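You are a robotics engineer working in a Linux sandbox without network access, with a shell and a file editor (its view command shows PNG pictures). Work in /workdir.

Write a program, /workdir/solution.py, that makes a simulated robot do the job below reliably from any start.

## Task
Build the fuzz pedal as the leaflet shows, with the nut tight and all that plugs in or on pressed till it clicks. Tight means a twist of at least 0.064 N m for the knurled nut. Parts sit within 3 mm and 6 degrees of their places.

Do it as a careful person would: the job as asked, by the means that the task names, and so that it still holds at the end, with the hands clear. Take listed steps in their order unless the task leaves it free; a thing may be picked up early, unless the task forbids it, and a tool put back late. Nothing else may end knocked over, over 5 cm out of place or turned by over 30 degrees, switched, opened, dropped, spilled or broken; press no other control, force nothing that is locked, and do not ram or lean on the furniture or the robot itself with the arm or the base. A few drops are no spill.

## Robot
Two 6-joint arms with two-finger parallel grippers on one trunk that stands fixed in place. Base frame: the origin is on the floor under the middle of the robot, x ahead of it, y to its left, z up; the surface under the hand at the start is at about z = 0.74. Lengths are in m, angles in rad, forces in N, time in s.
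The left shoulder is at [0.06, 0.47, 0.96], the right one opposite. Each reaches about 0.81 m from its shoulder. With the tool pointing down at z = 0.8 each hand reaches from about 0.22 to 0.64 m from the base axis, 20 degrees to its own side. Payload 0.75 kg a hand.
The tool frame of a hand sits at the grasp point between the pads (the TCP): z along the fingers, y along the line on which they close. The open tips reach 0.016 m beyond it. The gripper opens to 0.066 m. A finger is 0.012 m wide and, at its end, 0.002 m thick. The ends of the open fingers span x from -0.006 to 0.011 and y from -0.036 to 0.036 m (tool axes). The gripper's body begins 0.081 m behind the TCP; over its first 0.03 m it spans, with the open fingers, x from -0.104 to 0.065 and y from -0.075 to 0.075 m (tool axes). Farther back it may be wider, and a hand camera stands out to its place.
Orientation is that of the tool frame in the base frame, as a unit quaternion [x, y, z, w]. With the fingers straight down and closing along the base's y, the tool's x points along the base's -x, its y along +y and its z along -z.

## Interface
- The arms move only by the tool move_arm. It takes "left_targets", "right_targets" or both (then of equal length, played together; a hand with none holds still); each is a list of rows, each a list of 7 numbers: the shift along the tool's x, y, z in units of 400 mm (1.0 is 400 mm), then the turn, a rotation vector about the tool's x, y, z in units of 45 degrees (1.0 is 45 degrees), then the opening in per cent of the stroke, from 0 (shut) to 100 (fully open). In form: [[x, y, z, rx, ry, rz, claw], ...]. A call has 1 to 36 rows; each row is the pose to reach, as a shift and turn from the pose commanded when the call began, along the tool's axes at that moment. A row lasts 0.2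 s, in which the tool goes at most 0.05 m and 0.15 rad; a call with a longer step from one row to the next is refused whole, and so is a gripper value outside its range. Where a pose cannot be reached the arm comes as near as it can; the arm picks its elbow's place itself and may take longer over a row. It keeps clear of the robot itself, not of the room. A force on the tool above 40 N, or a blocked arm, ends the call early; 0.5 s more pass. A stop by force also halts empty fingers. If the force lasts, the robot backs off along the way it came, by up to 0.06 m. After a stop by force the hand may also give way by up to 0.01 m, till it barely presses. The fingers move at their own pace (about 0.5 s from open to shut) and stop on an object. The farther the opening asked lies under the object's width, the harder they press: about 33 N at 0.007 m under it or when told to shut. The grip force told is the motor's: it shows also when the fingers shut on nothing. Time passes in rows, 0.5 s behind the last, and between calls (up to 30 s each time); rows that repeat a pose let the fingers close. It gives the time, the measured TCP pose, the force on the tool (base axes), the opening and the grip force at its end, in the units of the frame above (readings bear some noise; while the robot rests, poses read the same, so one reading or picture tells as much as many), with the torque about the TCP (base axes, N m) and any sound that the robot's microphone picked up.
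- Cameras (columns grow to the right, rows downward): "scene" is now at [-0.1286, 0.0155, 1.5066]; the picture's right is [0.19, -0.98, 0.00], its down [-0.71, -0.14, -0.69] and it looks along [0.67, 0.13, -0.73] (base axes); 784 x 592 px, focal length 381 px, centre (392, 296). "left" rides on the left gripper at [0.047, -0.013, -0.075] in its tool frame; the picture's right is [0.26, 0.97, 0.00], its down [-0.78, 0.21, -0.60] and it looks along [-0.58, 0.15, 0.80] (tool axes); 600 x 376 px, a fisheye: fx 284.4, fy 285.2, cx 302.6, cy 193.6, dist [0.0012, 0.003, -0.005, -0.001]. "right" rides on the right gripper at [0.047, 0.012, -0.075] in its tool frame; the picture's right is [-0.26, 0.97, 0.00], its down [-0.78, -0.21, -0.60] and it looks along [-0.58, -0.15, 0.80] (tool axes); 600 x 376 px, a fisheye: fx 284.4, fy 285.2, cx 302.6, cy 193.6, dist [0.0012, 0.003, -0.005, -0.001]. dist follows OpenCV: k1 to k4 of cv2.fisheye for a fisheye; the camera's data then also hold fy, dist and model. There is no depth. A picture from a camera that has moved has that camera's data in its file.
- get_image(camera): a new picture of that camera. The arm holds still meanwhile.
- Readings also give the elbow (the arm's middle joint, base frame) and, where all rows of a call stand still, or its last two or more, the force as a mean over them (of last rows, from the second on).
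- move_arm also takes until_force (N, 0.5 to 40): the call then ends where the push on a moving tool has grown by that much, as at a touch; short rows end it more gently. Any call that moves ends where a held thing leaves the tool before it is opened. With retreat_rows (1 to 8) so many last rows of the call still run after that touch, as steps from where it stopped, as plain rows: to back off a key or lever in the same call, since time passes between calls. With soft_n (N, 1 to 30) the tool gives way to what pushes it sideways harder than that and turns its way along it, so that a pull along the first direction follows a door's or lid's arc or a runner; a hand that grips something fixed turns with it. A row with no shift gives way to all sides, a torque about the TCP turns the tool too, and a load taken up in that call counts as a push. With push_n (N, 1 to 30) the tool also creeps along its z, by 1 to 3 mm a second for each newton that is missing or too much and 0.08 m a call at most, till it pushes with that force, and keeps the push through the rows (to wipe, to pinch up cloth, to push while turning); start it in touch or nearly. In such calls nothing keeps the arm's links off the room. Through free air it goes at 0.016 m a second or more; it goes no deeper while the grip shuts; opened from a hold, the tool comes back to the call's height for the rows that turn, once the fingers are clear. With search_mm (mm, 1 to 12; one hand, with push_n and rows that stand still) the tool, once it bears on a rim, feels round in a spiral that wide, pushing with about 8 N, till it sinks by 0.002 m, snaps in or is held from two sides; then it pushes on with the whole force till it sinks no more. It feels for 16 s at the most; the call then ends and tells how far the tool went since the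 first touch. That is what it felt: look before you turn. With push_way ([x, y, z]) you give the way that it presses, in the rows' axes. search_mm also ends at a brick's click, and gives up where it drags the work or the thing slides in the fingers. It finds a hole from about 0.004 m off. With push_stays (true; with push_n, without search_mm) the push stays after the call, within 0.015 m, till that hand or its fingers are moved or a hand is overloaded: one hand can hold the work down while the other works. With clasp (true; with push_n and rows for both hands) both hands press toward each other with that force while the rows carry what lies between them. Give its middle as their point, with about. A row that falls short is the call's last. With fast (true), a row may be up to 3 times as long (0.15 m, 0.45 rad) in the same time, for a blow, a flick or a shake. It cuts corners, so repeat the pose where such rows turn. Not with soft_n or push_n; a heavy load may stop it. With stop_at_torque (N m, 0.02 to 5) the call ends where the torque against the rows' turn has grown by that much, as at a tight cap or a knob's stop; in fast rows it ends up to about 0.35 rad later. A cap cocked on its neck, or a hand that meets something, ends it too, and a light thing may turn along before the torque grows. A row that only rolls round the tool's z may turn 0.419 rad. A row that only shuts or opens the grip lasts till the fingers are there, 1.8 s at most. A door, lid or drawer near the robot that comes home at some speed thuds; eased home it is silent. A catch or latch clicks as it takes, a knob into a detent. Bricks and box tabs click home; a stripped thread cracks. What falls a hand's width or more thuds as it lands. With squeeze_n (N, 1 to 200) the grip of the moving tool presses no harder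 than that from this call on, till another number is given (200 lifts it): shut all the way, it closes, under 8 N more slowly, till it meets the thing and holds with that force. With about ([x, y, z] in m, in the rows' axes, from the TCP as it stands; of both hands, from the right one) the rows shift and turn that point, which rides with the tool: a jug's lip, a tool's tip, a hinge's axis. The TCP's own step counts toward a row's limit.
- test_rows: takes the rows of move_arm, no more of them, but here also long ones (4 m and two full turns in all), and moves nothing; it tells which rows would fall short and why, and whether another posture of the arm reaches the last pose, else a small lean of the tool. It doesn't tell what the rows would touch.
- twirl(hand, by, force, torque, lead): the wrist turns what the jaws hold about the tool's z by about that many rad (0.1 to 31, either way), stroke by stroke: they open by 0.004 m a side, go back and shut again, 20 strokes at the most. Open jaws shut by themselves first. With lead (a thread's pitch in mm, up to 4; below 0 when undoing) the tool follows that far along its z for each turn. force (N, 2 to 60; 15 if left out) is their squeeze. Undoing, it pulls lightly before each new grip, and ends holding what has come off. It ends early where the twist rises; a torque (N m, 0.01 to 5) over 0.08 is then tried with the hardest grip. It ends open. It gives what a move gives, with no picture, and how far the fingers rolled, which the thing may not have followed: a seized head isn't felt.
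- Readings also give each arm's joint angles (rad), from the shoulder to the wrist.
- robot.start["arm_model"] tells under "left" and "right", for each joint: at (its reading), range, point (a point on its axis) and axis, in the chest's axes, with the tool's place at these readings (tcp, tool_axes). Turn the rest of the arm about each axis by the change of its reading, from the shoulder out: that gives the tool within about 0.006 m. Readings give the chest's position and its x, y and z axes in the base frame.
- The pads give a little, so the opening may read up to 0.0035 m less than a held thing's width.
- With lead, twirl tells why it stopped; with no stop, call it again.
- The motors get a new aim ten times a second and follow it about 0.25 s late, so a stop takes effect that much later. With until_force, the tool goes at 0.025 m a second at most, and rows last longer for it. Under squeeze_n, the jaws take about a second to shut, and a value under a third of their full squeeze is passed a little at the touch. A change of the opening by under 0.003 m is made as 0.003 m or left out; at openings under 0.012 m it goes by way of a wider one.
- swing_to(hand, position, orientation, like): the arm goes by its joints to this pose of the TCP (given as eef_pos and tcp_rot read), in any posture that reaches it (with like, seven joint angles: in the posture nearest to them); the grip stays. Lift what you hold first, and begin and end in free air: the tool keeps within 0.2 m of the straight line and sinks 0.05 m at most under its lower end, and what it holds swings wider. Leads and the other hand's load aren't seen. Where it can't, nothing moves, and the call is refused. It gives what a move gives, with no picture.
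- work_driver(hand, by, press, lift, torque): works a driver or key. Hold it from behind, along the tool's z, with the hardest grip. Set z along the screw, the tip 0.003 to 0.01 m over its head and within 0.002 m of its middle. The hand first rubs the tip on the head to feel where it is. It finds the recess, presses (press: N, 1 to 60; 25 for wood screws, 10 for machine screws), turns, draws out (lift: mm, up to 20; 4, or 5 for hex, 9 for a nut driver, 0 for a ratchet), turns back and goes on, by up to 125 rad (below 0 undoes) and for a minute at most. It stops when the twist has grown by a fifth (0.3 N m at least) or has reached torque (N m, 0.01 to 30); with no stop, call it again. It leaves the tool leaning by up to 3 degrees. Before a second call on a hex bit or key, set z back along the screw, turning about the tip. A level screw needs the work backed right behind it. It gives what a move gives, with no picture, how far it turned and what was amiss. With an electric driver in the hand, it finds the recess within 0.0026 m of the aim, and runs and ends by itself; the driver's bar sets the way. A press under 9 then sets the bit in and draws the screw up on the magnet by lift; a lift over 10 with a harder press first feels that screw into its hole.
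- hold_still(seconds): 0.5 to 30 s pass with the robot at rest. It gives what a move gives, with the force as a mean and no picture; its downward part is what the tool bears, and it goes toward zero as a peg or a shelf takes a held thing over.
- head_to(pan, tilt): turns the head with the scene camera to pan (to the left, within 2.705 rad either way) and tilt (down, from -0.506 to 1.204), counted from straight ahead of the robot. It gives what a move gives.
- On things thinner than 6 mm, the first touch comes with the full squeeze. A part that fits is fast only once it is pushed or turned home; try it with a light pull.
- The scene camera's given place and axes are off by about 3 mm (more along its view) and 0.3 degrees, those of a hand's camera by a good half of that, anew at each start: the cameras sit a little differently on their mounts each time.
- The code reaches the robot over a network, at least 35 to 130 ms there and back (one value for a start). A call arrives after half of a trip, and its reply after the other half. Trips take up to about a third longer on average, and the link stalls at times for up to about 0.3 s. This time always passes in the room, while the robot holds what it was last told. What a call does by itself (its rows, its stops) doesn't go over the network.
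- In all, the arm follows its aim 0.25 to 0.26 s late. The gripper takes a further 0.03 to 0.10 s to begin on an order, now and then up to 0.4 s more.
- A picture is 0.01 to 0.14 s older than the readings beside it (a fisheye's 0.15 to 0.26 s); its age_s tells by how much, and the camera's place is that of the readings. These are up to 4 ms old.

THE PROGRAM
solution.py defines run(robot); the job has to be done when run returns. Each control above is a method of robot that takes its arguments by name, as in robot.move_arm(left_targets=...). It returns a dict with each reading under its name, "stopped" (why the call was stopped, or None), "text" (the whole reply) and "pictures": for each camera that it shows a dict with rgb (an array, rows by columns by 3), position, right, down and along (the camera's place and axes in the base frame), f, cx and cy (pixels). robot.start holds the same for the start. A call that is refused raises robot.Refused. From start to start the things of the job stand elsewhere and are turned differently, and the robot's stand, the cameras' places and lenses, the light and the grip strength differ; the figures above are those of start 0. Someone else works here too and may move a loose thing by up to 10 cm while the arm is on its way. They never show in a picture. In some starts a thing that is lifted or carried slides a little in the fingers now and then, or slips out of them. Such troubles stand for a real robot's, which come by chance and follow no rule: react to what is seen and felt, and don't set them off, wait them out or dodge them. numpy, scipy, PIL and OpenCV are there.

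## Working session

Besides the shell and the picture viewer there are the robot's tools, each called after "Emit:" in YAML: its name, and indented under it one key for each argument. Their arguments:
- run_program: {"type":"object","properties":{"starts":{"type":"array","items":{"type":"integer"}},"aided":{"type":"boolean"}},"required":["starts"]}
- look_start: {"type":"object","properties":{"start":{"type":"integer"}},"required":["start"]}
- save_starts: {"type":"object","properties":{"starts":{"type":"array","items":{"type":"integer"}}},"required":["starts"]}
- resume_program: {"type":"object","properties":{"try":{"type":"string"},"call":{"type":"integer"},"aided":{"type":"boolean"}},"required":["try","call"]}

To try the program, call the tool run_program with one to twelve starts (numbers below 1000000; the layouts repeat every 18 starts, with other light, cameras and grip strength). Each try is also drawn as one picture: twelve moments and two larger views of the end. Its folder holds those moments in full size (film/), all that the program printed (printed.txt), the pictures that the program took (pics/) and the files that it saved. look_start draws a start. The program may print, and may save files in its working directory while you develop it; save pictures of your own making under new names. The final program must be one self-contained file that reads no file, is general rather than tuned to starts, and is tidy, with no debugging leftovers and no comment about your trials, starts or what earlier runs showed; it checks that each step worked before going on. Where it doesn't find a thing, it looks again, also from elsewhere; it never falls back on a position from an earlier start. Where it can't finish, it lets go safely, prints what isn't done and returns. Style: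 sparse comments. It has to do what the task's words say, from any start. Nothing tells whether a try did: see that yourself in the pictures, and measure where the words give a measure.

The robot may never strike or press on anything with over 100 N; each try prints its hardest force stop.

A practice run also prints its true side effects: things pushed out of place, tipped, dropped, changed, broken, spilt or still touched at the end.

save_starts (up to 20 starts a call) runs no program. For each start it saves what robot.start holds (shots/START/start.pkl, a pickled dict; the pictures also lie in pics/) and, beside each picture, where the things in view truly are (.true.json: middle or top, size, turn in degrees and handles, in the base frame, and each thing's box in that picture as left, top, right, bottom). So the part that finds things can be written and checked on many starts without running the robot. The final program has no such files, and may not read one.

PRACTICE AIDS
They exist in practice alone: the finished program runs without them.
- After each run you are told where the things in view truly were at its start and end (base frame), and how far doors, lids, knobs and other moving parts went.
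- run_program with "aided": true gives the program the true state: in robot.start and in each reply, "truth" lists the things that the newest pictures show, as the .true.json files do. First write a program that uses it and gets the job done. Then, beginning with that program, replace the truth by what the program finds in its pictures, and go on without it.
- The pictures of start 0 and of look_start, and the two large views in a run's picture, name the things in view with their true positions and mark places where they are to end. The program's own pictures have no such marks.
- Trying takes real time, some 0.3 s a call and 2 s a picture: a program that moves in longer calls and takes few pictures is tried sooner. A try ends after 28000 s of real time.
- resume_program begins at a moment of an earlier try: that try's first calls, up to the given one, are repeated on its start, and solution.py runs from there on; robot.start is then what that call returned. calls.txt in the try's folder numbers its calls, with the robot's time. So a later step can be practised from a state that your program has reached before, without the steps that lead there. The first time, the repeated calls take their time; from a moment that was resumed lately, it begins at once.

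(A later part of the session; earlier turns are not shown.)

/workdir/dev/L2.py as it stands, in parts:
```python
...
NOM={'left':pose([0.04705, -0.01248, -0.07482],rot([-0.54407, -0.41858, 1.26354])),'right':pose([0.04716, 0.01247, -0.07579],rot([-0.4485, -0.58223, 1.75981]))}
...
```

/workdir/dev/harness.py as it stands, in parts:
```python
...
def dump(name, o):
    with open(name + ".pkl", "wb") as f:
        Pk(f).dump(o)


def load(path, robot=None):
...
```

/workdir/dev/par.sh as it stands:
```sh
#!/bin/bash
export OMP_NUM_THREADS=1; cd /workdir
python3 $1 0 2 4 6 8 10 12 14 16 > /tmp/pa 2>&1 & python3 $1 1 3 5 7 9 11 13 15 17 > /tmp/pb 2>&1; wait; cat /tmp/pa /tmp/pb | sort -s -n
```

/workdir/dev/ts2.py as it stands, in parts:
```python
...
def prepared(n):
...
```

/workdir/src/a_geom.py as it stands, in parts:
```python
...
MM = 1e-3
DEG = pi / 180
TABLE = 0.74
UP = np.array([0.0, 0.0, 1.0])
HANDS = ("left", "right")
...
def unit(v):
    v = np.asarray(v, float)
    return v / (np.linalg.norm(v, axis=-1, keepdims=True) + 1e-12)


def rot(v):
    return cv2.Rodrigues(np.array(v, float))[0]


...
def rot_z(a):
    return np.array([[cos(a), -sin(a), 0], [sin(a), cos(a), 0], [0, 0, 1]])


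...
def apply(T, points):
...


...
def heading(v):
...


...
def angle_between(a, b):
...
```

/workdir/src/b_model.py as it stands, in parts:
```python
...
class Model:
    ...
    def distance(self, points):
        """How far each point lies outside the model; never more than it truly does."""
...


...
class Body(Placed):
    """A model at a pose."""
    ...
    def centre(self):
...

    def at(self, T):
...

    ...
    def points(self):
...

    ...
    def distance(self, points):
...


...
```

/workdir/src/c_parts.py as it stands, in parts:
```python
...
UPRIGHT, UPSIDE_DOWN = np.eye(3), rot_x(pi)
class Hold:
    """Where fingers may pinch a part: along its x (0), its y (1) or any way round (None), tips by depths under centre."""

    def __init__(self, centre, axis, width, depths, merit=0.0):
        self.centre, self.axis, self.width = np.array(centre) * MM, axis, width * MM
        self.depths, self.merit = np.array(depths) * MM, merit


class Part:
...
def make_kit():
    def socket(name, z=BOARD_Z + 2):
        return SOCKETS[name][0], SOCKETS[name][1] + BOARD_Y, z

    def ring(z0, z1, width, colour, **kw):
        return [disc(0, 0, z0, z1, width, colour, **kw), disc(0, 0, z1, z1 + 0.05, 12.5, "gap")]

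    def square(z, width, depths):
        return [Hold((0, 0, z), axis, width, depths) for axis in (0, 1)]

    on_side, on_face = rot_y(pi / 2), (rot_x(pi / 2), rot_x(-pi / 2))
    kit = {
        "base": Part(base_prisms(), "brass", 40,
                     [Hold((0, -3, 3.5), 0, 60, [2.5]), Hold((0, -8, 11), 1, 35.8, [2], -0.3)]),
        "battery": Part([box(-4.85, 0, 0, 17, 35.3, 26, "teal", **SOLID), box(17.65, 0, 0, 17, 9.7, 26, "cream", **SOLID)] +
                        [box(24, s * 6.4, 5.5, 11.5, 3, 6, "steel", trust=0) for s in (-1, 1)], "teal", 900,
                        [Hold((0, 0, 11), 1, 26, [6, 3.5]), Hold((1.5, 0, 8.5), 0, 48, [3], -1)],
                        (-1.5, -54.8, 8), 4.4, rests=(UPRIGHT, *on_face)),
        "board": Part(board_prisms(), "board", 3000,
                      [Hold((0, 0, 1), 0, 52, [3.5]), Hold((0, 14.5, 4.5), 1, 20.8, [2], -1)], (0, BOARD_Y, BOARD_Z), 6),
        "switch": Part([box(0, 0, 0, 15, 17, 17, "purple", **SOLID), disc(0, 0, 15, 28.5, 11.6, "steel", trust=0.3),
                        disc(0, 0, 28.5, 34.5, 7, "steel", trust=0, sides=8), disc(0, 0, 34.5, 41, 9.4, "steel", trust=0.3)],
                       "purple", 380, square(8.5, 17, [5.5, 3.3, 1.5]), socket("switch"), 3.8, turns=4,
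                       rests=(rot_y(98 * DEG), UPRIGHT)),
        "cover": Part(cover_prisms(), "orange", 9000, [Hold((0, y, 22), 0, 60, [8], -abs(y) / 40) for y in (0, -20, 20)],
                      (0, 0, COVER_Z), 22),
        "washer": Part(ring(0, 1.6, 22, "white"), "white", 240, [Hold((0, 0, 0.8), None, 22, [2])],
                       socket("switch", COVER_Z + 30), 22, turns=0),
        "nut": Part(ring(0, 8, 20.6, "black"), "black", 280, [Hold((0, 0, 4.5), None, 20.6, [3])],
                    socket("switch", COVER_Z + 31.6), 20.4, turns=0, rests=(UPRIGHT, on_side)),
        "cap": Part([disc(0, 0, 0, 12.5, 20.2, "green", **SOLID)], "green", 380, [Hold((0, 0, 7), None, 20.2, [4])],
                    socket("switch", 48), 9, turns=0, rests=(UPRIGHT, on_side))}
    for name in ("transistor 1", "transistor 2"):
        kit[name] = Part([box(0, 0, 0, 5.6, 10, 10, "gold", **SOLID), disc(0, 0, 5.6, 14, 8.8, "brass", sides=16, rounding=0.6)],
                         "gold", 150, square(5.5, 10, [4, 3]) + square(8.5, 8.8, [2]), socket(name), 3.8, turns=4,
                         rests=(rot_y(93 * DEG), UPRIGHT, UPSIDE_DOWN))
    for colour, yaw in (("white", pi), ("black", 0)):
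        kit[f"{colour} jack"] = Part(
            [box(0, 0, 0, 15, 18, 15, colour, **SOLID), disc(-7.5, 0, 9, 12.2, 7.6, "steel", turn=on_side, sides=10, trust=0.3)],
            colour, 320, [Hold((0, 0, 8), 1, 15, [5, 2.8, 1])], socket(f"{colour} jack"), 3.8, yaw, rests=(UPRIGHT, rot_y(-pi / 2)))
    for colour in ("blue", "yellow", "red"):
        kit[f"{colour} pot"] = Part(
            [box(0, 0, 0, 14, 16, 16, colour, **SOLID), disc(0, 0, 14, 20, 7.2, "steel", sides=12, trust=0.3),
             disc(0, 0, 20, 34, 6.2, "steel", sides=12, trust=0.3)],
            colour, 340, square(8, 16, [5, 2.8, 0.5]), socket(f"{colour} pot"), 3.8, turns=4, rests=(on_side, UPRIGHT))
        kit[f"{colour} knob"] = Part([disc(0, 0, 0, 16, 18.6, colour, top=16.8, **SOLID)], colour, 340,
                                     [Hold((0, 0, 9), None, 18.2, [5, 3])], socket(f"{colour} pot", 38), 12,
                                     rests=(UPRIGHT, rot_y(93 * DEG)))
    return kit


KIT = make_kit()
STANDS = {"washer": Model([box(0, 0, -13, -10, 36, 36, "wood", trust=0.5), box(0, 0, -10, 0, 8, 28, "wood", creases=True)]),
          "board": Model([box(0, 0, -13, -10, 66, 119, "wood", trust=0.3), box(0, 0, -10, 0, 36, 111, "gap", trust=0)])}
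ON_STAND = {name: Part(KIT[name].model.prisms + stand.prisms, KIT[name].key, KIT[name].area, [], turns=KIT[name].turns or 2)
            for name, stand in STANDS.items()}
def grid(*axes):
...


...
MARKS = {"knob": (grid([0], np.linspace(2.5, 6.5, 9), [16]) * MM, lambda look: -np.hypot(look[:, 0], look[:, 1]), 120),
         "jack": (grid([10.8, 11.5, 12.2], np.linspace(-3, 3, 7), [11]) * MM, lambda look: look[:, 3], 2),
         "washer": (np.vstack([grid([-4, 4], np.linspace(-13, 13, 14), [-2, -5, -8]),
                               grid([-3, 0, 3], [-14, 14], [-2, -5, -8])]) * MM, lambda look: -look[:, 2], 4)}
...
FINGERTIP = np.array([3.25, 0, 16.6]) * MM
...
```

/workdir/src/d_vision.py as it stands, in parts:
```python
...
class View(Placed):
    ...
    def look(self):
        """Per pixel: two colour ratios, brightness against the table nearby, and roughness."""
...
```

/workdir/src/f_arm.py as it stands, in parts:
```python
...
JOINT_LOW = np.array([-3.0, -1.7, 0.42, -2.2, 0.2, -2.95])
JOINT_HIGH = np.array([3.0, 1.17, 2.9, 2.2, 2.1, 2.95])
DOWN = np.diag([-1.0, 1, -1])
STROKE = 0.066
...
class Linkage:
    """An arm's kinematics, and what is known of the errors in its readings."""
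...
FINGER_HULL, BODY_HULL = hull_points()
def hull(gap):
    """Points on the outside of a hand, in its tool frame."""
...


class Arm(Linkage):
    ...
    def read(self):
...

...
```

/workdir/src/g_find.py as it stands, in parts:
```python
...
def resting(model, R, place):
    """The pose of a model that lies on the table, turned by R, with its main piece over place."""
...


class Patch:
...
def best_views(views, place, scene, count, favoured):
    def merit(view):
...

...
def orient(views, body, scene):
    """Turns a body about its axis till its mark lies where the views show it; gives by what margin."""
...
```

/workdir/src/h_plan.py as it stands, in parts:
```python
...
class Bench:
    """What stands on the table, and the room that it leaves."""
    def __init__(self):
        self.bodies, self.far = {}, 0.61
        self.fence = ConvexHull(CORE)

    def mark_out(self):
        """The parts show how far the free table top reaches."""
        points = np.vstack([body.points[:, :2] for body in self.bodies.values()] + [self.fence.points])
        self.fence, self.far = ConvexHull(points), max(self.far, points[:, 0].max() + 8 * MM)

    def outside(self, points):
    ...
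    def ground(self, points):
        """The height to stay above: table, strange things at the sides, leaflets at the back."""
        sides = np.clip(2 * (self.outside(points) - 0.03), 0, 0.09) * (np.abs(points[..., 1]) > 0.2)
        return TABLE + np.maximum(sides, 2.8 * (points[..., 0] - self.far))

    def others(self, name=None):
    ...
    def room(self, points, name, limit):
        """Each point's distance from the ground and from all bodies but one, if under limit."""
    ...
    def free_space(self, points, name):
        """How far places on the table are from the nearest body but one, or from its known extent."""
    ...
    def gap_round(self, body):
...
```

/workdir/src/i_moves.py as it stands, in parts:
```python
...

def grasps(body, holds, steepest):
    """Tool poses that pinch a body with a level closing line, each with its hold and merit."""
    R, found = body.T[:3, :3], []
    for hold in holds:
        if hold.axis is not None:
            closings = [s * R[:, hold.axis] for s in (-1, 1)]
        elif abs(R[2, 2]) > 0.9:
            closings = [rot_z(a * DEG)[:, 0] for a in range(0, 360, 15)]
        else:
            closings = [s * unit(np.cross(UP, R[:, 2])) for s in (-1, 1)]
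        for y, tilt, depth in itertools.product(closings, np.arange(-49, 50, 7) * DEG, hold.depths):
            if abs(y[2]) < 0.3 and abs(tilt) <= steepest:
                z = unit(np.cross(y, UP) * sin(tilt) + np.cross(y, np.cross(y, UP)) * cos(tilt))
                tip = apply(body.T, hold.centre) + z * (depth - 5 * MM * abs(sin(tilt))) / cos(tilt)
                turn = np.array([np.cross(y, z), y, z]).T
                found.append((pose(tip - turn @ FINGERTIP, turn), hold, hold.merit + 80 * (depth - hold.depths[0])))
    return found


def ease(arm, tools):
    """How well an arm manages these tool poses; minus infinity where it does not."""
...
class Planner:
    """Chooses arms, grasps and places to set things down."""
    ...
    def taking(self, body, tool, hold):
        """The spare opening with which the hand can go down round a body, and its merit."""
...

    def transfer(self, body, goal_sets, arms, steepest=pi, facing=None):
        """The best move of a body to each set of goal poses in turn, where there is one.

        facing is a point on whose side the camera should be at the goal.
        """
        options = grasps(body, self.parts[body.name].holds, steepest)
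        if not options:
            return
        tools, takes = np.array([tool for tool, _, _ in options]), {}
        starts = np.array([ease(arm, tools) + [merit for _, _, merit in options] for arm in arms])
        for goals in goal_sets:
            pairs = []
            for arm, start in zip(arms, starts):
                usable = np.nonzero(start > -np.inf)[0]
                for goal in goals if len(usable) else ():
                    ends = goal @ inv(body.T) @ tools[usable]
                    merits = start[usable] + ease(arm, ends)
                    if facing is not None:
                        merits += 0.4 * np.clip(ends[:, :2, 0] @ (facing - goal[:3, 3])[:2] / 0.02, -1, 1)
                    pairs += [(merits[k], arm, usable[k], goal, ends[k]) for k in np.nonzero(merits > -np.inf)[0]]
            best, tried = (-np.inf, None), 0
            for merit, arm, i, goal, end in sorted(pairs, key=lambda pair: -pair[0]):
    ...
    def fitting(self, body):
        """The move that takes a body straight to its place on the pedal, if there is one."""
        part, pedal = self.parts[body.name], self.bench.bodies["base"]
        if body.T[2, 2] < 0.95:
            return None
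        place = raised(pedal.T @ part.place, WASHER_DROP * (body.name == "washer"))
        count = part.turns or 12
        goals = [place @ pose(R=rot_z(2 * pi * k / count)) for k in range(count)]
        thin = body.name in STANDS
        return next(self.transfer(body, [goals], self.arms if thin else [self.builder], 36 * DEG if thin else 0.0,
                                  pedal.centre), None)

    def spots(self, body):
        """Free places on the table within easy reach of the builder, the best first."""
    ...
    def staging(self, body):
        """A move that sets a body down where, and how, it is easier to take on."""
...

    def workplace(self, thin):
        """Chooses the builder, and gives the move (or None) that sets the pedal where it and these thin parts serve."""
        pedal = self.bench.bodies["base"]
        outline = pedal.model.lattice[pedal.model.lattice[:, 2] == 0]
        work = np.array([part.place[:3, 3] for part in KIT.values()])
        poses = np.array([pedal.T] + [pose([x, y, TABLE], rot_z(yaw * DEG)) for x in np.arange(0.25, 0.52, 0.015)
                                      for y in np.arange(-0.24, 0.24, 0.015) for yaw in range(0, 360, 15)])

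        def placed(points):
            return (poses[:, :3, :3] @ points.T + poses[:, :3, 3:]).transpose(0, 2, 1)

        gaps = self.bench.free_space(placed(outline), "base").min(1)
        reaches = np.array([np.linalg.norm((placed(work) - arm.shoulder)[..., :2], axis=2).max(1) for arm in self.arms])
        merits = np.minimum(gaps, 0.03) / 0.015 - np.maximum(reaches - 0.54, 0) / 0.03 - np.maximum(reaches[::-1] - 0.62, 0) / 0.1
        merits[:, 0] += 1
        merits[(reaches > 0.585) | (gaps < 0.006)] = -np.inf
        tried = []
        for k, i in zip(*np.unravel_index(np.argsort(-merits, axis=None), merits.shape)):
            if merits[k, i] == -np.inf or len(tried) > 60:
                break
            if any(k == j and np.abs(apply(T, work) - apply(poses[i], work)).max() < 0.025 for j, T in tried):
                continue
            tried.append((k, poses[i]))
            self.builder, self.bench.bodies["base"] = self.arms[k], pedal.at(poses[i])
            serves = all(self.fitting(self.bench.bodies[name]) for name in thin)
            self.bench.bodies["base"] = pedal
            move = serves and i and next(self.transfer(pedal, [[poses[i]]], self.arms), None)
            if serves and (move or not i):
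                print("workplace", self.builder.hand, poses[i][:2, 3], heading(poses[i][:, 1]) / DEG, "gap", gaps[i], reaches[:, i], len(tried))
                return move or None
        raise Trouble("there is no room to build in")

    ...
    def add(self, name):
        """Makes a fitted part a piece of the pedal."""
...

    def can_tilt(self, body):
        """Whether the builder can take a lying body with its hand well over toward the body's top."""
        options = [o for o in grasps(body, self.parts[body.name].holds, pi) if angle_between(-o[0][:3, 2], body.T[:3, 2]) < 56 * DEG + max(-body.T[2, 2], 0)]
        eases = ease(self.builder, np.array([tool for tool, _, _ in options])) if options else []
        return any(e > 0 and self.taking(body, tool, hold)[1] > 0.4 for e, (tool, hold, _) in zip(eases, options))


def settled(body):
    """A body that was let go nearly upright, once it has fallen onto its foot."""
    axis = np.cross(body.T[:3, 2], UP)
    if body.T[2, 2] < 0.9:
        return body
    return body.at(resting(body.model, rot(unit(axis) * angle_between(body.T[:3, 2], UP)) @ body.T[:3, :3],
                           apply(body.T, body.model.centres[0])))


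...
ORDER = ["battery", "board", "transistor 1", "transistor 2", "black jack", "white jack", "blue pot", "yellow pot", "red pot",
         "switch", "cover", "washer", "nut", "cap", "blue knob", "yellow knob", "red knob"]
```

View /workdir/pics/m.png

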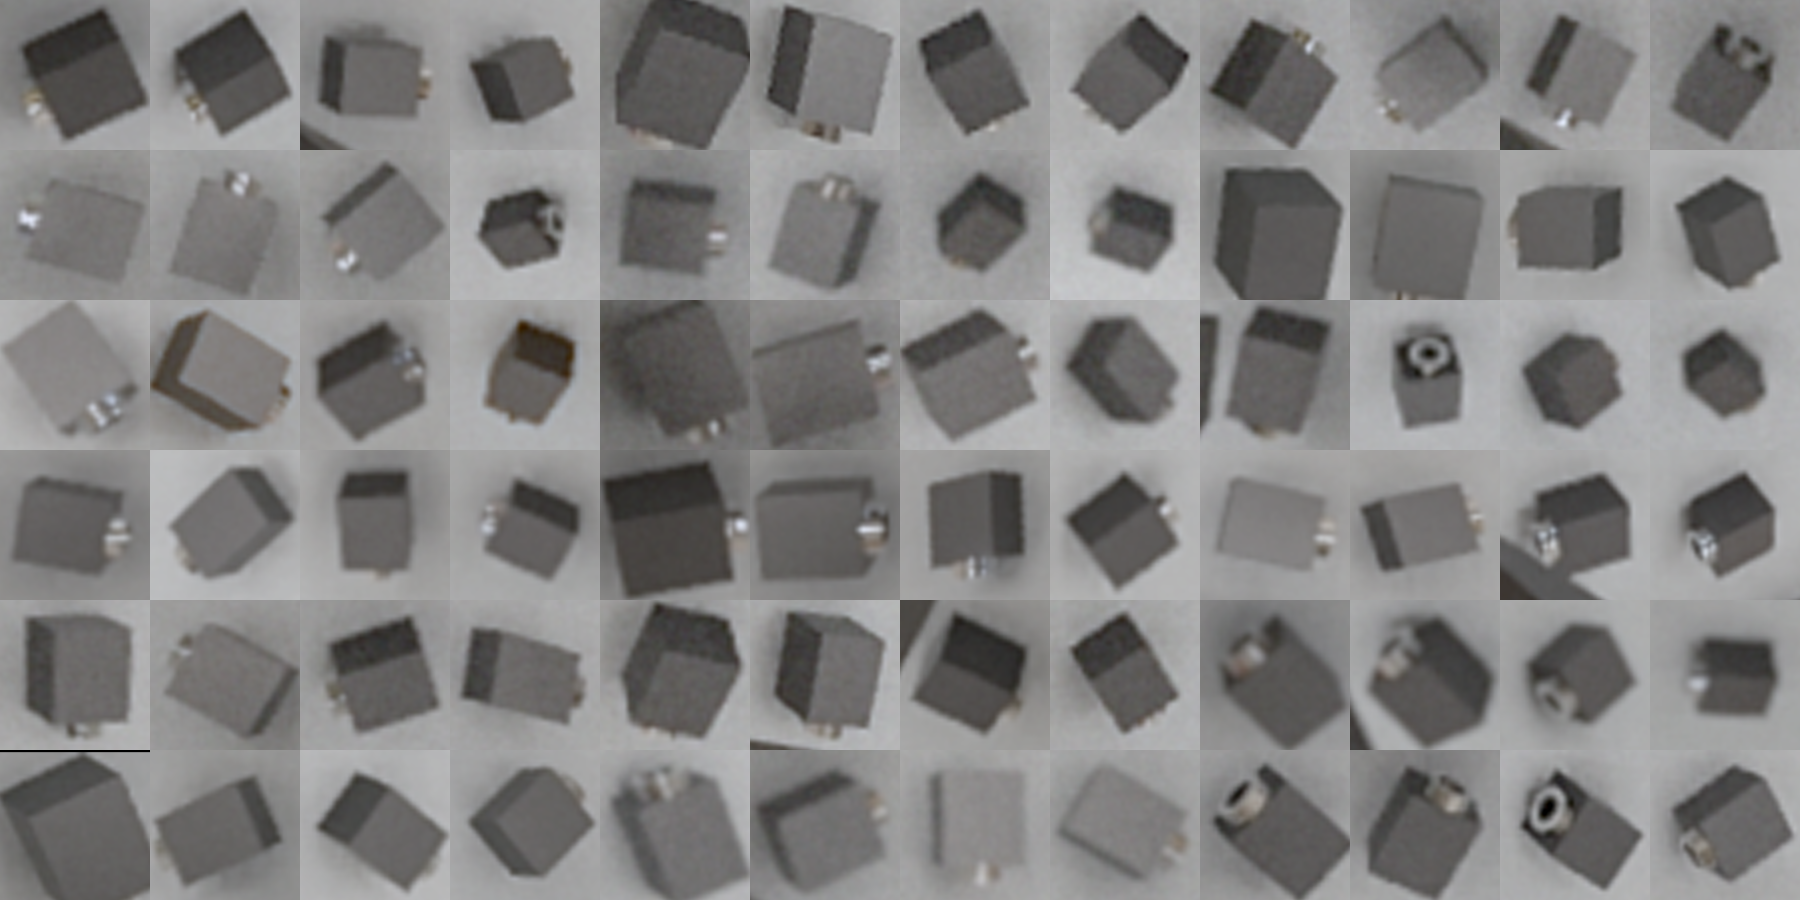

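```bash
cd /workdir && python3 - <<'E'
def sub(f,a,b,n=1):
    s=open(f).read(); assert a in s,(f,a); open(f,'w').write(s.replace(a,b) if n==0 else s.replace(a,b,n))
sub('src/c_parts.py','''(grid([10.8, 11.5, 12.2], np.linspace(-3, 3, 7), [11]) * MM, lambda look: look[:, 3], 2)''','''(grid([11.5], np.linspace(-5, 5, 15), [11]) * MM, lambda look: np.abs(np.diff(look[:, 2])), 2)''')
sub('src/h_plan.py','''    def mark_out(self):''','''    def adopt(self, body, views):
        """Notes a part that these views show, and its stand if it lies on one."""
        name, scene = body.name, [other for other in self.others() if not other.name.startswith(body.name)]
        if name.split()[-1] in MARKS and body.T[2, 2] > 0.9:
            orient(best_views(views, body.centre, scene, 5, views), body, scene)
        if name in STANDS and body.model is ON_STAND[name].model:
            self.bodies[f"{name} stand"], body.model = Body(f"{name} stand", STANDS[name], body.T), KIT[name].model
        self.bodies[name] = body

    def mark_out(self):''')
E
cat > dev/mkbench.py <<'E'
exec(open('/workdir/dev/ts2.py').read().split("if __name__")[0])
out={}
for n in range(18):
    A,V,TR=prepared(n); F,O,VT=pickle.load(open(f'/workdir/cache/found{n}.pkl','rb'))
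    for v,t in zip(V,VT): v.T=t
    B=Bench()
    for k,(s,t) in F.items(): B.adopt(Body(k,ON_STAND.get(k,KIT[k]).model,t),V)
    out[n]={k:b.T for k,b in B.bodies.items()},O
    print(n,'far',max(b.points[:,0].max() for b in B.bodies.values()).round(3),end='; ')
pickle.dump(out,open('/workdir/cache/benches.pkl','wb'))
E
python3 dev/mkbench.py
cat > dev/tplan.py <<'E'
exec(open('/workdir/dev/L2.py').read())
def layout(n):
    B=Bench(); TT,O=pickle.load(open('/workdir/cache/benches.pkl','rb'))[n]
    for k,T in TT.items(): B.bodies[k]=Body(k,KIT[k].model if k in KIT else STANDS[k.split()[0]],T)
    B.mark_out(); A=[Linkage(h,NOM[h]) for h in HANDS]
    for a in A: a.offsets=O[a.hand]
    return B,Planner(B,A)
def desc(m):
    a,b=m.body.T@m.grasp,m.goal@m.grasp; t=lambda T:angle_between(T[:3,2],-UP)/DEG
    return f"{m.arm.hand[0]}{t(a):.0f}>{t(b):.0f}"+(f"~{m.spare*1e3:.0f}" if m.spare<.01 else '')
def why(P,b):
    o=grasps(b,P.parts[b.name].holds,pi); tools=np.array([t for t,_,_ in o]); r=[]
    for a in P.arms:
        e=ease(a,tools); ok=np.nonzero(e>-np.inf)[0]; tk=[i for i in ok if P.taking(b,tools[i],o[i][1])[0]]
        r.append(f"{a.hand[0]} reach {len(ok)} take {len(tk)} tilts {sorted({round(angle_between(-tools[i][:3,2],b.T[:3,2])/DEG) for i in tk})}")
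    return f"FAIL{b.centre[:2]} up {b.T[2,2]:.1f} gap {P.bench.gap_round(b)*1e3:.0f} far {P.bench.far:.2f} {r} spots {len(P.spots(b))}"
if __name__=='__main__':
  for n in map(int,sys.argv[1:]):
    B,P=layout(n); out=[]; t0=time.time(); moves=0
    try: m=P.workplace([k for k in STANDS if k in B.bodies])
    except Trouble as e: print(n,e,time.time()-t0); continue
    if m: B.bodies['base'].T=m.goal
    t1=time.time()
    for k in ORDER:
        if k in B.bodies:
            o=[]
            for i in range(5):
                b=B.bodies[k]; m=P.fitting(b); moves+=1
                if m: o.append(desc(m)); break
                m=P.staging(b)
                if not m: o.append(why(P,b)); break
                o.append(desc(m)); B.bodies[k]=settled(b.at(m.goal))
            if 'FAIL' in o[-1] or os.environ.get('ALL'): out.append('\n'+f'{n}    '+k+' '+','.join(o))
        P.add(k)
    print(n,P.builder.hand,B.bodies['base'].T[:2,3],'moves',moves,f'{t1-t0:.0f}s {time.time()-t1:.0f}s',*out,flush=True)
E
sed -i '/print("workplace"/d' src/i_moves.py; time dev/par.sh dev/tplan.py
```

```text
0 far 0.618; 1 far 0.581; 2 far 0.654; 3 far 0.593; 4 far 0.686; 5 far 0.612; 6 far 0.67; 7 far 0.705; 8 far 0.62; 9 far 0.587; 10 far 0.594; 11 far 0.666; 12 far 0.665; 13 far 0.574; 14 far 0.618; 15 far 0.584; 16 far 0.592; 17 far 0.64; 0 left [0.34 0.05] moves 31 3s 5s 
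0    black jack FAIL[0.61 0.18] up 1.0 gap 9 far 0.63 ['l reach 33 take 0 tilts []', 'r reach 0 take 0 tilts []'] spots 18 
0    yellow pot FAIL[0.6  0.01] up -0.0 gap 5 far 0.63 ['l reach 0 take 0 tilts []', 'r reach 0 take 0 tilts []'] spots 16 
0    cover FAIL[ 0.43 -0.1 ] up 1.0 gap 36 far 0.63 ['l reach 0 take 0 tilts []', 'r reach 63 take 63 tilts [0, 7, 14, 21, 28, 35, 42, 49]'] spots 11
1 right [ 0.36 -0.07] moves 23 3s 3s 
1    blue pot FAIL[0.47 0.24] up 0.0 gap 9 far 0.61 ['l reach 84 take 48 tilts [76, 83, 90, 97, 104, 111, 118, 125, 132, 139]', 'r reach 0 take 0 tilts []'] spots 9 
1    yellow pot FAIL[0.57 0.14] up -0.0 gap 13 far 0.61 ['l reach 33 take 0 tilts []', 'r reach 0 take 0 tilts []'] spots 9
2 left [0.36 0.09] moves 26 2s 2s 
2    transistor 2 FAIL[0.65 0.39] up -0.1 gap 9 far 0.66 ['l reach 42 take 0 tilts []', 'r reach 0 take 0 tilts []'] spots 25
3 left [0.31 0.06] moves 30 3s 3s
4 right [ 0.37 -0.04] moves 30 3s 3s
5 left [0.37 0.08] moves 30 2s 3s 
5    transistor 2 FAIL[0.6 0.2] up -0.1 gap 10 far 0.62 ['l reach 18 take 0 tilts []', 'r reach 0 take 0 tilts []'] spots 25
6 there is no room to build in 9.215104579925537
7 right [ 0.46 -0.18] moves 25 2s 2s 
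7    transistor 2 FAIL[ 0.62 -0.01] up -0.1 gap 40 far 0.71 ['l reach 0 take 0 tilts []', 'r reach 0 take 0 tilts []'] spots 25 
7    blue pot FAIL[0.69 0.15] up 0.0 gap 5 far 0.71 ['l reach 12 take 0 tilts []', 'r reach 0 take 0 tilts []'] spots 12
8 right [ 0.43 -0.17] moves 27 3s 3s
9 right [ 0.37 -0.06] moves 25 2s 2s 
9    red pot FAIL[ 0.58 -0.12] up 0.0 gap 8 far 0.61 ['l reach 0 take 0 tilts []', 'r reach 33 take 0 tilts []'] spots 13 
9    switch FAIL[0.57 0.06] up -0.1 gap 10 far 0.61 ['l reach 0 take 0 tilts []', 'r reach 0 take 0 tilts []'] spots 9
10 right [ 0.39 -0.07] moves 26 4s 4s 
10    blue pot FAIL[0.36 0.19] up 0.0 gap 23 far 0.61 ['l reach 84 take 49 tilts [69, 76, 83, 90, 97, 104, 111, 118, 125, 132, 139]', 'r reach 0 take 0 tilts []'] spots 8 
10    red pot FAIL[0.27 0.14] up -0.0 gap 5 far 0.61 ['l reach 39 take 28 tilts [76, 83, 90, 97, 104, 111, 118, 125, 132]', 'r reach 27 take 25 tilts [111, 118, 125, 132, 139]'] spots 9 
10    switch FAIL[0.55 0.27] up -0.1 gap 6 far 0.61 ['l reach 57 take 3 tilts [98]', 'r reach 0 take 0 tilts []'] spots 7
11 left [0.39 0.09] moves 28 3s 4s 
11    black jack FAIL[0.64 0.27] up 1.0 gap 10 far 0.67 ['l reach 27 take 0 tilts []', 'r reach 0 take 0 tilts []'] spots 20 
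11    yellow pot FAIL[0.56 0.34] up -0.0 gap 5 far 0.67 ['l reach 27 take 5 tilts [83, 90]', 'r reach 0 take 0 tilts []'] spots 16 
11    red pot FAIL[0.6  0.14] up 0.0 gap 44 far 0.67 ['l reach 0 take 0 tilts []', 'r reach 0 take 0 tilts []'] spots 17
12 right [ 0.34 -0.07] moves 26 3s 4s 
12    transistor 1 FAIL[0.39 0.17] up -0.1 gap 27 far 0.67 ['l reach 39 take 14 tilts [93, 100, 107, 114, 121, 128]', 'r reach 0 take 0 tilts []'] spots 25 
12    yellow pot FAIL[0.56 0.09] up 0.0 gap 60 far 0.67 ['l reach 0 take 0 tilts []', 'r reach 0 take 0 tilts []'] spots 18 
12    red pot FAIL[0.65 0.13] up -0.0 gap 7 far 0.67 ['l reach 0 take 0 tilts []', 'r reach 0 take 0 tilts []'] spots 18
13 right [ 0.39 -0.13] moves 27 3s 3s
14 right [ 0.37 -0.04] moves 28 3s 4s
15 right [ 0.31 -0.09] moves 26 4s 3s 
15    red pot FAIL[0.58 0.14] up 0.0 gap 5 far 0.61 ['l reach 0 take 0 tilts []', 'r reach 0 take 0 tilts []'] spots 11
16 right [ 0.36 -0.09] moves 28 3s 5s 
16    transistor 1 FAIL[0.54 0.14] up -0.1 gap 52 far 0.61 ['l reach 45 take 26 tilts [93, 100, 107, 114, 121, 128, 135, 142]', 'r reach 0 take 0 tilts []'] spots 20
17 right [ 0.34 -0.1 ] moves 28 4s 3s
real	1m4.005s
user	1m44.559s
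sys	0m11.453s
```

```bash
cd /workdir && python3 - <<'E'
def sub(f,a,b,n=1):
    s=open(f).read(); assert a in s,(f,a); open(f,'w').write(s.replace(a,b) if n==0 else s.replace(a,b,n))
f='src/c_parts.py'
sub(f,'''"""Where fingers may pinch a part: along its x (0), its y (1) or any way round (None), tips by depths under centre."""''','''"""Where fingers may pinch a part: along one of its axes or any way round (None), tips by depths under centre."""''')
sub(f,'''    on_side, on_face =''','''    def lengthwise(length, depth):
        return [Hold((0, 0, length / 2), 2, length, [depth], -1)]

    on_side, on_face =''')
sub(f,'''square(8.5, 17, [5.5, 3.3, 1.5]), socket("switch")''','''square(8.5, 17, [5.5, 3.3, 1.5]) + lengthwise(41, 4), socket("switch")''')
sub(f,'''square(8.5, 8.8, [2]), socket(name), 3.8, turns=4,
                         rests''','''square(8.5, 8.8, [2]) + lengthwise(14, 3), socket(name), 3.8,
                         turns=4, rests''')
sub(f,'''square(8, 16, [5, 2.8, 0.5]), socket(f"{colour} pot"), 3.8, turns=4, rests=(on_side, UPRIGHT))''','''square(8, 16, [5, 2.8, 0.5]) + lengthwise(34, 5), socket(f"{colour} pot"), 3.8, turns=4,
            rests=(on_side, UPRIGHT))''')
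sub(f,'''[Hold((0, 0, 8), 1, 15, [5, 2.8, 1])], socket(f"{colour} jack"), 3.8, yaw, rests=''','''[Hold((0, 0, 8), 1, 15, [5, 2.8, 1]), Hold((1.6, 0, 8), 0, 21.2, [5], -1)], socket(f"{colour} jack"), 3.8, yaw,
            rests=''')
f='src/h_plan.py'
sub(f,'self.bodies, self.far = {}, 0.61','self.bodies, self.far, self.daring = {}, 0.6, 0.0')
sub(f,'''(self.outside(points) - 0.03), 0, 0.09)''','''(self.outside(points) - 0.03 - self.daring), 0, 0.09)''')
sub(f,'''(points[..., 0] - self.far))''','''(points[..., 0] - self.far - self.daring))''')
f='src/i_moves.py'
s=open(f).read()
a=s.index('        thin = body.name in STANDS'); b=s.index('    def workplace(')
s=s[:a]+'''        return next(self.transfer(body, [goals], 36 * DEG if body.name in STANDS else 15 * DEG, pedal.centre), None)

    def spots(self, body):
        """Free places on the table, first those that the builder reaches easily."""
        places = grid(np.arange(0.22, 0.6, 0.015), np.arange(-0.36, 0.36, 0.015), [TABLE])
        gaps = self.bench.free_space(places, body.name) - min(body.model.radius, 0.02 if body.model.radius < 0.04 else 0.035)
        reach = np.linalg.norm((places - self.builder.shoulder)[:, :2], axis=1)
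        merits = np.minimum(gaps, 0.03) / 0.015 - np.clip((np.abs(reach - 0.45) - 0.08) / 0.04, 0, 2)
        merits -= np.linalg.norm(places - body.centre, axis=1) / 0.15
        chosen = []
        for i in np.argsort(-merits):
            if gaps[i] > 0.004 and all(np.linalg.norm(places[i] - p) > 0.025 for p in chosen):
                chosen.append(places[i])
        return chosen

    def staging(self, body):
        """A move that sets a body down where, and how, it is easier to take on."""
        R, spots = body.T[:3, :3], self.spots(body)
        tipped = angle_between(R[:, 2], UP)
        hinge = unit(np.cross(R[:, 2], UP)) if 0.3 < tipped < 2.8 else R[:, 1]

        def search(turns, good):
            sets = ([resting(body.model, rot_z(yaw) @ rot(hinge * turn) @ R, spot)
                     for yaw in np.arange(12) * pi / 6 for turn in turns] for spot in spots)
            clear = ([goal for goal in goals if self.bench.gap_round(body.at(goal)) > 0.008] for goals in sets)
            return next((move for move in self.transfer(body, clear) if good(settled(body.at(move.goal)))), None)

        if tipped < 0.3:
            return search([0], self.fitting) or search([0], lambda moved: self.can_take(moved, [self.builder], 30 * DEG))
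        if tipped > 2.3:
            return search([pi / 2, -pi / 2], lambda lying: True)
        raising, steep = [tipped, tipped - 8 * DEG, tipped - 16 * DEG], 56 * DEG + max(-R[2, 2], 0)
        return (search(raising, self.fitting) or search([0], lambda moved: self.can_take(moved, [self.builder], steep)) or
                search(raising, lambda upright: True) or search([0], lambda moved: self.can_take(moved, self.arms, steep)))

    def boldly(self, plan):
        """The plan that goes least far into the unknown round the parts."""
        for self.bench.daring in (0, 0.012, 0.025, 0.04, 0.06):
            move = plan()
            if move:
                return move

'''+s[b:]
s=s.replace('def transfer(self, body, goal_sets, arms, steepest=pi, facing=None):','def transfer(self, body, goal_sets, steepest=pi, facing=None):')
s=s.replace('for arm in arms])','for arm in self.arms])').replace('zip(arms, starts)','zip(self.arms, starts)').replace('[[poses[i]]], self.arms)','[[poses[i]]])')
a=s.index('    def can_tilt('); b=s.index('def settled(')
s=s[:a]+'''    def can_take(self, body, arms, steepest):
        """Whether one of these arms can take a body easily, with its hand within an angle of the body's axis."""
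        options = [o for o in grasps(body, self.parts[body.name].holds, pi) if angle_between(-o[0][:3, 2], body.T[:3, 2]) < steepest]
        eases = np.max([ease(arm, np.array([tool for tool, _, _ in options])) for arm in arms], 0) if options else []
        return any(e > -0.3 and self.taking(body, tool, hold)[1] > 0.3 for e, (tool, hold, _) in zip(eases, options))


'''+s[b:]
open(f,'w').write(s)
s=open('dev/tplan.py').read()
s=s.replace("""m=P.fitting(b); moves+=1
                if m: o.append(desc(m)); break
                m=P.staging(b)
                if not m: o.append(why(P,b)); break
                o.append(desc(m)); B.bodies[k]=settled(b.at(m.goal))""","""m=P.boldly(lambda: P.fitting(b) or P.staging(b)); moves+=1
                if not m: o.append(why(P,b)); break
                o.append(desc(m)+(f'!{B.daring*1e3:.0f}' if B.daring else ''))
                if np.linalg.norm(m.goal[:3,3]-apply(B.bodies['base'].T,KIT[k].place[:3,3]))<.004: break
                B.bodies[k]=settled(b.at(m.goal))
            else: o.append('FAIL loop')""").replace("if 'FAIL' in o[-1] or","if 'FAIL' in o[-1] or '!' in o[0] or")
open('dev/tplan.py','w').write(s)
E
time dev/par.sh dev/tplan.py
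```

```text
0 left [0.34 0.05] moves 31 3s 16s 
0    yellow pot FAIL[0.6  0.01] up -0.0 gap 5 far 0.63 ['l reach 0 take 0 tilts []', 'r reach 0 take 0 tilts []'] spots 75
1 right [ 0.36 -0.07] moves 25 4s 10s
2 left [0.36 0.09] moves 27 3s 13s 
2    transistor 2 l21>21!25,l7>7,l35>42,l0>0
3 left [0.31 0.06] moves 27 3s 11s
4 right [ 0.37 -0.04] moves 27 3s 8s
5 left [0.37 0.08] moves 27 3s 18s 
5    transistor 2 l14>14!60,l21>56,l0>0
6 there is no room to build in 11.751497983932495
7 right [ 0.46 -0.18] moves 26 3s 17s 
7    transistor 2 FAIL[ 0.62 -0.01] up -0.1 gap 40 far 0.71 ['l reach 0 take 0 tilts []', 'r reach 0 take 0 tilts []'] spots 121 
7    blue pot l35>35!25,r35>39,r0>0
8 right [ 0.43 -0.17] moves 26 3s 6s
9 right [ 0.37 -0.06] moves 26 3s 15s 
9    switch FAIL[0.57 0.06] up -0.1 gap 10 far 0.60 ['l reach 5 take 0 tilts []', 'r reach 0 take 0 tilts []'] spots 89
10 right [ 0.39 -0.07] moves 30 4s 17s 
10    switch l0>0!12,r28>54,r14>14
11 left [0.39 0.09] moves 31 3s 9s
12 right [ 0.34 -0.07] moves 28 3s 15s 
12    red pot FAIL[0.65 0.13] up -0.0 gap 7 far 0.67 ['l reach 0 take 0 tilts []', 'r reach 0 take 0 tilts []'] spots 99
13 right [ 0.39 -0.13] moves 25 3s 6s
14 right [ 0.37 -0.04] moves 27 3s 8s
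15 right [ 0.31 -0.09] moves 28 3s 8s
16 right [ 0.36 -0.09] moves 28 4s 10s
17 right [ 0.34 -0.1 ] moves 25 4s 7s
real	2m13.255s
user	4m4.293s
sys	0m14.271s
```

```bash
cd /workdir && python3 - <<'E'
import pickle
s=pickle.load(open('shots/0/start.pkl','rb'))
m=s['arm_model']['left']
for k,v in m.items():
    if isinstance(v,list) and isinstance(v[0],dict):
        for j in v: print(j)
    else: print(k,v)
E
```

```text
at [0.87877, 0.148, 0.0, 1.44304, 0.00035, 1.57219, 0.87616]
range [[-3.05433, 3.05433], [-1.81514, 1.22173], [0.0, 0.0], [0.03491, 3.10669], [-3.05433, 3.05433], [-1.8326, 2.19911], [-3.05433, 3.05433]]
point [[0.06, 0.47, -0.048], [0.06, 0.47, 0.0], [0.06, 0.47, 0.0], [0.1258, 0.3906, 0.2879], [0.2534, 0.2366, 0.2839], [0.3172, 0.1596, 0.2818], [0.3157, 0.1614, 0.1771]]
axis [[0.0, 0.0, -1.0], [0.77, 0.6381, 0.0], [0.0, 0.0, 0.0], [0.77, 0.6381, 0.0], [-0.638, 0.7698, 0.0203], [0.77, 0.6381, -0.0003], [0.0141, -0.0164, 0.9998]]
slides [False, False, False, False, False, False, False]
tcp [0.3145, 0.1629, 0.0821]
tool_axes [[-0.9999, 0.0018, 0.0133], [0.002, 0.9999, 0.0164], [-0.0133, 0.0164, -0.9998]]
```

```bash
cd /workdir && python3 - <<'E'
def sub(f,a,b,n=1):
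    s=open(f).read(); assert a in s,(f,a); open(f,'w').write(s.replace(a,b) if n==0 else s.replace(a,b,n))
sub('src/f_arm.py','[3.0, 1.17, 2.9,','[3.0, 1.2, 2.9,')
f='src/i_moves.py'
sub(f,'''def grasps(body, holds, steepest):
    """Tool poses that pinch a body with a level closing line, each with its hold and merit."""
    R, found = body.T[:3, :3], []
    for hold in holds:
        if hold.axis is not None:
            closings = [s * R[:, hold.axis] for s in (-1, 1)]
''','''def grasps(body, holds, steepest, skew=0.0):
    """Tool poses that pinch a body with a level closing line, each with its hold and merit; skew takes it by the corners."""
    R, found = body.T[:3, :3], []
    for hold in holds:
        if hold.axis is not None:
            closings = [s * rot_z(turn) @ R[:, hold.axis] for s in (-1, 1) for turn in {skew, -skew}]
            hold = copy.copy(hold)
            hold.width *= cos(skew) + sin(skew)
''')
sub(f,"if abs(y[2]) < 0.3 and abs(tilt) <= steepest:","if abs(y[2]) < 0.3 and abs(tilt) <= steepest and hold.width < STROKE - 5 * MM:")
sub(f,"steepest=pi, facing=None):","steepest=pi, facing=None, skew=0.0):")
sub(f,"options = grasps(body, self.parts[body.name].holds, steepest)\n","options = grasps(body, self.parts[body.name].holds, steepest, skew)\n")
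sub(f,"def search(turns, good):","def search(turns, good, skew=0.0):")
sub(f,"self.transfer(body, clear) if good","self.transfer(body, clear, skew=skew) if good")
s=open(f).read()
a=s.index("        if tipped < 0.3:\n            return search"); b=s.index("    def boldly")
s=s[:a]+'''        def handy(arms):
            return lambda moved: self.can_take(moved, arms, 30 * DEG if tipped < 0.3 else 56 * DEG + max(-R[2, 2], 0))

        if tipped > 2.3:
            return search([pi / 2, -pi / 2], lambda lying: True)
        raising = [tipped, tipped - 8 * DEG, tipped - 16 * DEG] if tipped > 0.3 else [0]
        move = search(raising, self.fitting) or search([0], handy([self.builder]))
        if tipped > 0.3:
            move = move or search(raising, lambda upright: True) or search([0], handy(self.arms))
        return move or search([0], handy(self.arms), 15 * DEG) or search([0], handy(self.arms), 32 * DEG)

'''+s[b:]
s=s.replace('''        for goals in goal_sets:
            pairs = []''','''        for goals in goal_sets:
            if starts.max() == -np.inf:
                return
            pairs = []''')
s=s.replace("move = serves and i and next(self.transfer(pedal, [[poses[i]]]), None)","move = serves and i and self.boldly(lambda: next(self.transfer(pedal, [[poses[i]]]), None))")
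open(f,'w').write(s)
E
time dev/par.sh dev/tplan.py
```

```text
0 left [0.34 0.05] moves 33 3s 13s
1 right [ 0.36 -0.07] moves 25 4s 8s
2 left [0.36 0.09] moves 25 3s 8s
3 left [0.31 0.06] moves 27 3s 12s
4 right [ 0.37 -0.04] moves 26 4s 7s
5 left [0.37 0.08] moves 27 3s 9s
6 there is no room to build in 10.889214038848877
7 left [0.39 0.05] moves 27 3s 6s
8 right [ 0.43 -0.17] moves 26 4s 6s
9 right [ 0.37 -0.06] moves 26 3s 14s 
9    switch FAIL[0.57 0.06] up -0.1 gap 10 far 0.60 ['l reach 5 take 0 tilts []', 'r reach 0 take 0 tilts []'] spots 89
10 right [ 0.39 -0.07] moves 30 4s 17s
11 left [0.39 0.09] moves 31 3s 11s
12 right [ 0.34 -0.07] moves 29 3s 13s
13 right [ 0.39 -0.13] moves 25 3s 7s
14 right [ 0.37 -0.04] moves 27 4s 9s
15 right [ 0.31 -0.09] moves 28 4s 7s
16 right [ 0.36 -0.09] moves 28 4s 10s
17 right [ 0.34 -0.1 ] moves 25 4s 7s
real	2m2.293s
user	3m35.864s
sys	0m15.015s
```

```bash
cd /workdir && cat > /tmp/t.py <<'E'
exec(open('/workdir/dev/tplan.py').read().split("if __name__")[0])
for n,k in ((6,'base'),(9,'switch')):
    B,P=layout(n); P.builder=P.arms[1]; b=B.bodies[k]; print(n,k,b.centre,heading(b.T[:3,2 if n==9 else 1])/DEG,B.far,[(o.name,(o.centre-b.centre).round(3)[:2]) for o in B.others(k) if np.linalg.norm(o.centre-b.centre)<.16])
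    for B.daring in (0,.06):
      for skew in (0,15,32):
        o=grasps(b,KIT[k].holds,pi,skew*DEG)
        if not o: continue
        tools=np.array([t for t,_,_ in o])
        for a in P.arms:
            for i in np.nonzero(ease(a,tools)>-np.inf)[0][::3][:4]:
                h=o[i][1]; pts=hull(h.width+.005); room=B.room(apply(tools[i],pts),k,.012)/(0.4*MM+0.035*(FINGERTIP[2]-pts[:,2])); j=room.argmin()
                print(B.daring,skew,a.hand,'w',round(h.width*1e3),'tilt',round(angle_between(tools[i][:3,2],-UP)/DEG),'self',(b.distance(apply(tools[i],hull(h.width+1.2*MM)[:2*len(FINGER_HULL)])).min()*1e3).round(1),'clear',room.min().round(1),pts[j]*1e3,apply(tools[i],pts[j]))
E
python3 /tmp/t.py
```

```text
6 base [ 0.64 -0.18  0.75] -88.90396081351504 0.6775335848434064 [('washer stand', array([-0.08, -0.08])), ('washer', array([-0.08, -0.08])), ('nut', array([-0.04, -0.14]))]
0 0 right w 36 tilt 21 self 0.5 clear 2.5 [-104.  -75. -111.] [ 0.69 -0.25  0.91]
0 0 right w 36 tilt 42 self 0.8 clear 2.5 [-104.  -75. -111.] [ 0.63 -0.25  0.92]
0 0 right w 36 tilt 35 self 0.8 clear 2.5 [-104.  -75. -111.] [ 0.47 -0.1   0.79]
0 15 right w 44 tilt 21 self 1.0 clear 2.5 [-104.  -75. -111.] [ 0.71 -0.23  0.91]
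0 15 right w 44 tilt 42 self -0.3 clear 2.5 [-104.  -75. -111.] [ 0.65 -0.25  0.92]
0 15 right w 44 tilt 28 self 1.0 clear 2.5 [-104.  -75. -111.] [ 0.65 -0.26  0.91]
0 15 right w 44 tilt 49 self 1.0 clear 2.5 [-104.  -75. -111.] [ 0.59 -0.24  0.92]
0 32 right w 49 tilt 21 self -1.7 clear -4.5 [-104.  -75.  -81.] [ 0.73 -0.2   0.88]
0 32 right w 49 tilt 42 self -1.2 clear 2.5 [-104.  -75. -111.] [ 0.67 -0.24  0.92]
0.06 0 right w 36 tilt 21 self 0.5 clear 2.5 [-104.  -75. -111.] [ 0.69 -0.25  0.91]
0.06 0 right w 36 tilt 42 self 0.8 clear 2.5 [-104.  -75. -111.] [ 0.63 -0.25  0.92]
0.06 0 right w 36 tilt 35 self 0.8 clear 2.5 [-104.  -75. -111.] [ 0.47 -0.1   0.79]
0.06 15 right w 44 tilt 21 self 1.0 clear 2.5 [-104.  -75. -111.] [ 0.71 -0.23  0.91]
0.06 15 right w 44 tilt 42 self -0.3 clear 2.5 [-104.  -75. -111.] [ 0.65 -0.25  0.92]
0.06 15 right w 44 tilt 28 self 1.0 clear 2.5 [-104.  -75. -111.] [ 0.65 -0.26  0.91]
0.06 15 right w 44 tilt 49 self 1.0 clear 2.5 [-104.  -75. -111.] [ 0.59 -0.24  0.92]
0.06 32 right w 49 tilt 21 self -1.7 clear 2.5 [-104.  -75. -111.] [ 0.72 -0.21  0.91]
0.06 32 right w 49 tilt 42 self -1.2 clear 2.5 [-104.  -75. -111.] [ 0.67 -0.24  0.92]
9 switch [0.57 0.06 0.75] -128.2517131581534 0.6 [('board stand', array([-0.09,  0.06])), ('board', array([-0.09,  0.06])), ('battery', array([-0.05,  0.14])), ('nut', array([-0.04, -0.12]))]
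0 0 left w 41 tilt 23 self 0.5 clear -3.8 [  8.2  -24.45  16.6 ] [0.55 0.05 0.74]
0 0 left w 41 tilt 43 self 0.5 clear -3.8 [  8.2  -24.45  16.6 ] [0.55 0.05 0.74]
0 15 left w 50 tilt 23 self 3.2 clear -5.5 [  8.2  -29.06  16.6 ] [0.55 0.04 0.74]
0 15 left w 50 tilt 43 self 3.3 clear -5.5 [  8.2  -29.06  16.6 ] [0.55 0.04 0.74]
0 15 left w 50 tilt 29 self 3.1 clear -5.5 [  8.2  -29.06  16.6 ] [0.54 0.05 0.74]
0 15 left w 50 tilt 29 self 3.2 clear -5.5 [-1.7  29.06 16.6 ] [0.55 0.04 0.74]
0 32 left w 56 tilt 29 self 5.4 clear -6.7 [  8.2 -32.2  16.6] [0.56 0.03 0.74]
0 32 left w 56 tilt 50 self 5.0 clear -6.6 [  8.2 -32.2  16.6] [0.56 0.03 0.74]
0 32 left w 56 tilt 29 self 5.1 clear -6.7 [  8.2 -32.2  16.6] [0.54 0.06 0.74]
0 32 left w 56 tilt 50 self 5.3 clear -6.6 [  8.2 -32.2  16.6] [0.54 0.06 0.74]
0.06 0 left w 41 tilt 23 self 0.5 clear -3.8 [  8.2  -24.45  16.6 ] [0.55 0.05 0.74]
0.06 0 left w 41 tilt 43 self 0.5 clear -3.8 [  8.2  -24.45  16.6 ] [0.55 0.05 0.74]
0.06 15 left w 50 tilt 23 self 3.2 clear -5.5 [  8.2  -29.06  16.6 ] [0.55 0.04 0.74]
0.06 15 left w 50 tilt 43 self 3.3 clear -5.5 [  8.2  -29.06  16.6 ] [0.55 0.04 0.74]
0.06 15 left w 50 tilt 29 self 3.1 clear -5.5 [  8.2  -29.06  16.6 ] [0.54 0.05 0.74]
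0.06 15 left w 50 tilt 29 self 3.2 clear -5.5 [-1.7  29.06 16.6 ] [0.55 0.04 0.74]
0.06 32 left w 56 tilt 29 self 5.4 clear -6.7 [  8.2 -32.2  16.6] [0.56 0.03 0.74]
0.06 32 left w 56 tilt 50 self 5.0 clear -6.6 [  8.2 -32.2  16.6] [0.56 0.03 0.74]
0.06 32 left w 56 tilt 29 self 5.1 clear -6.7 [  8.2 -32.2  16.6] [0.54 0.06 0.74]
0.06 32 left w 56 tilt 50 self 5.3 clear -6.6 [  8.2 -32.2  16.6] [0.54 0.06 0.74]
```

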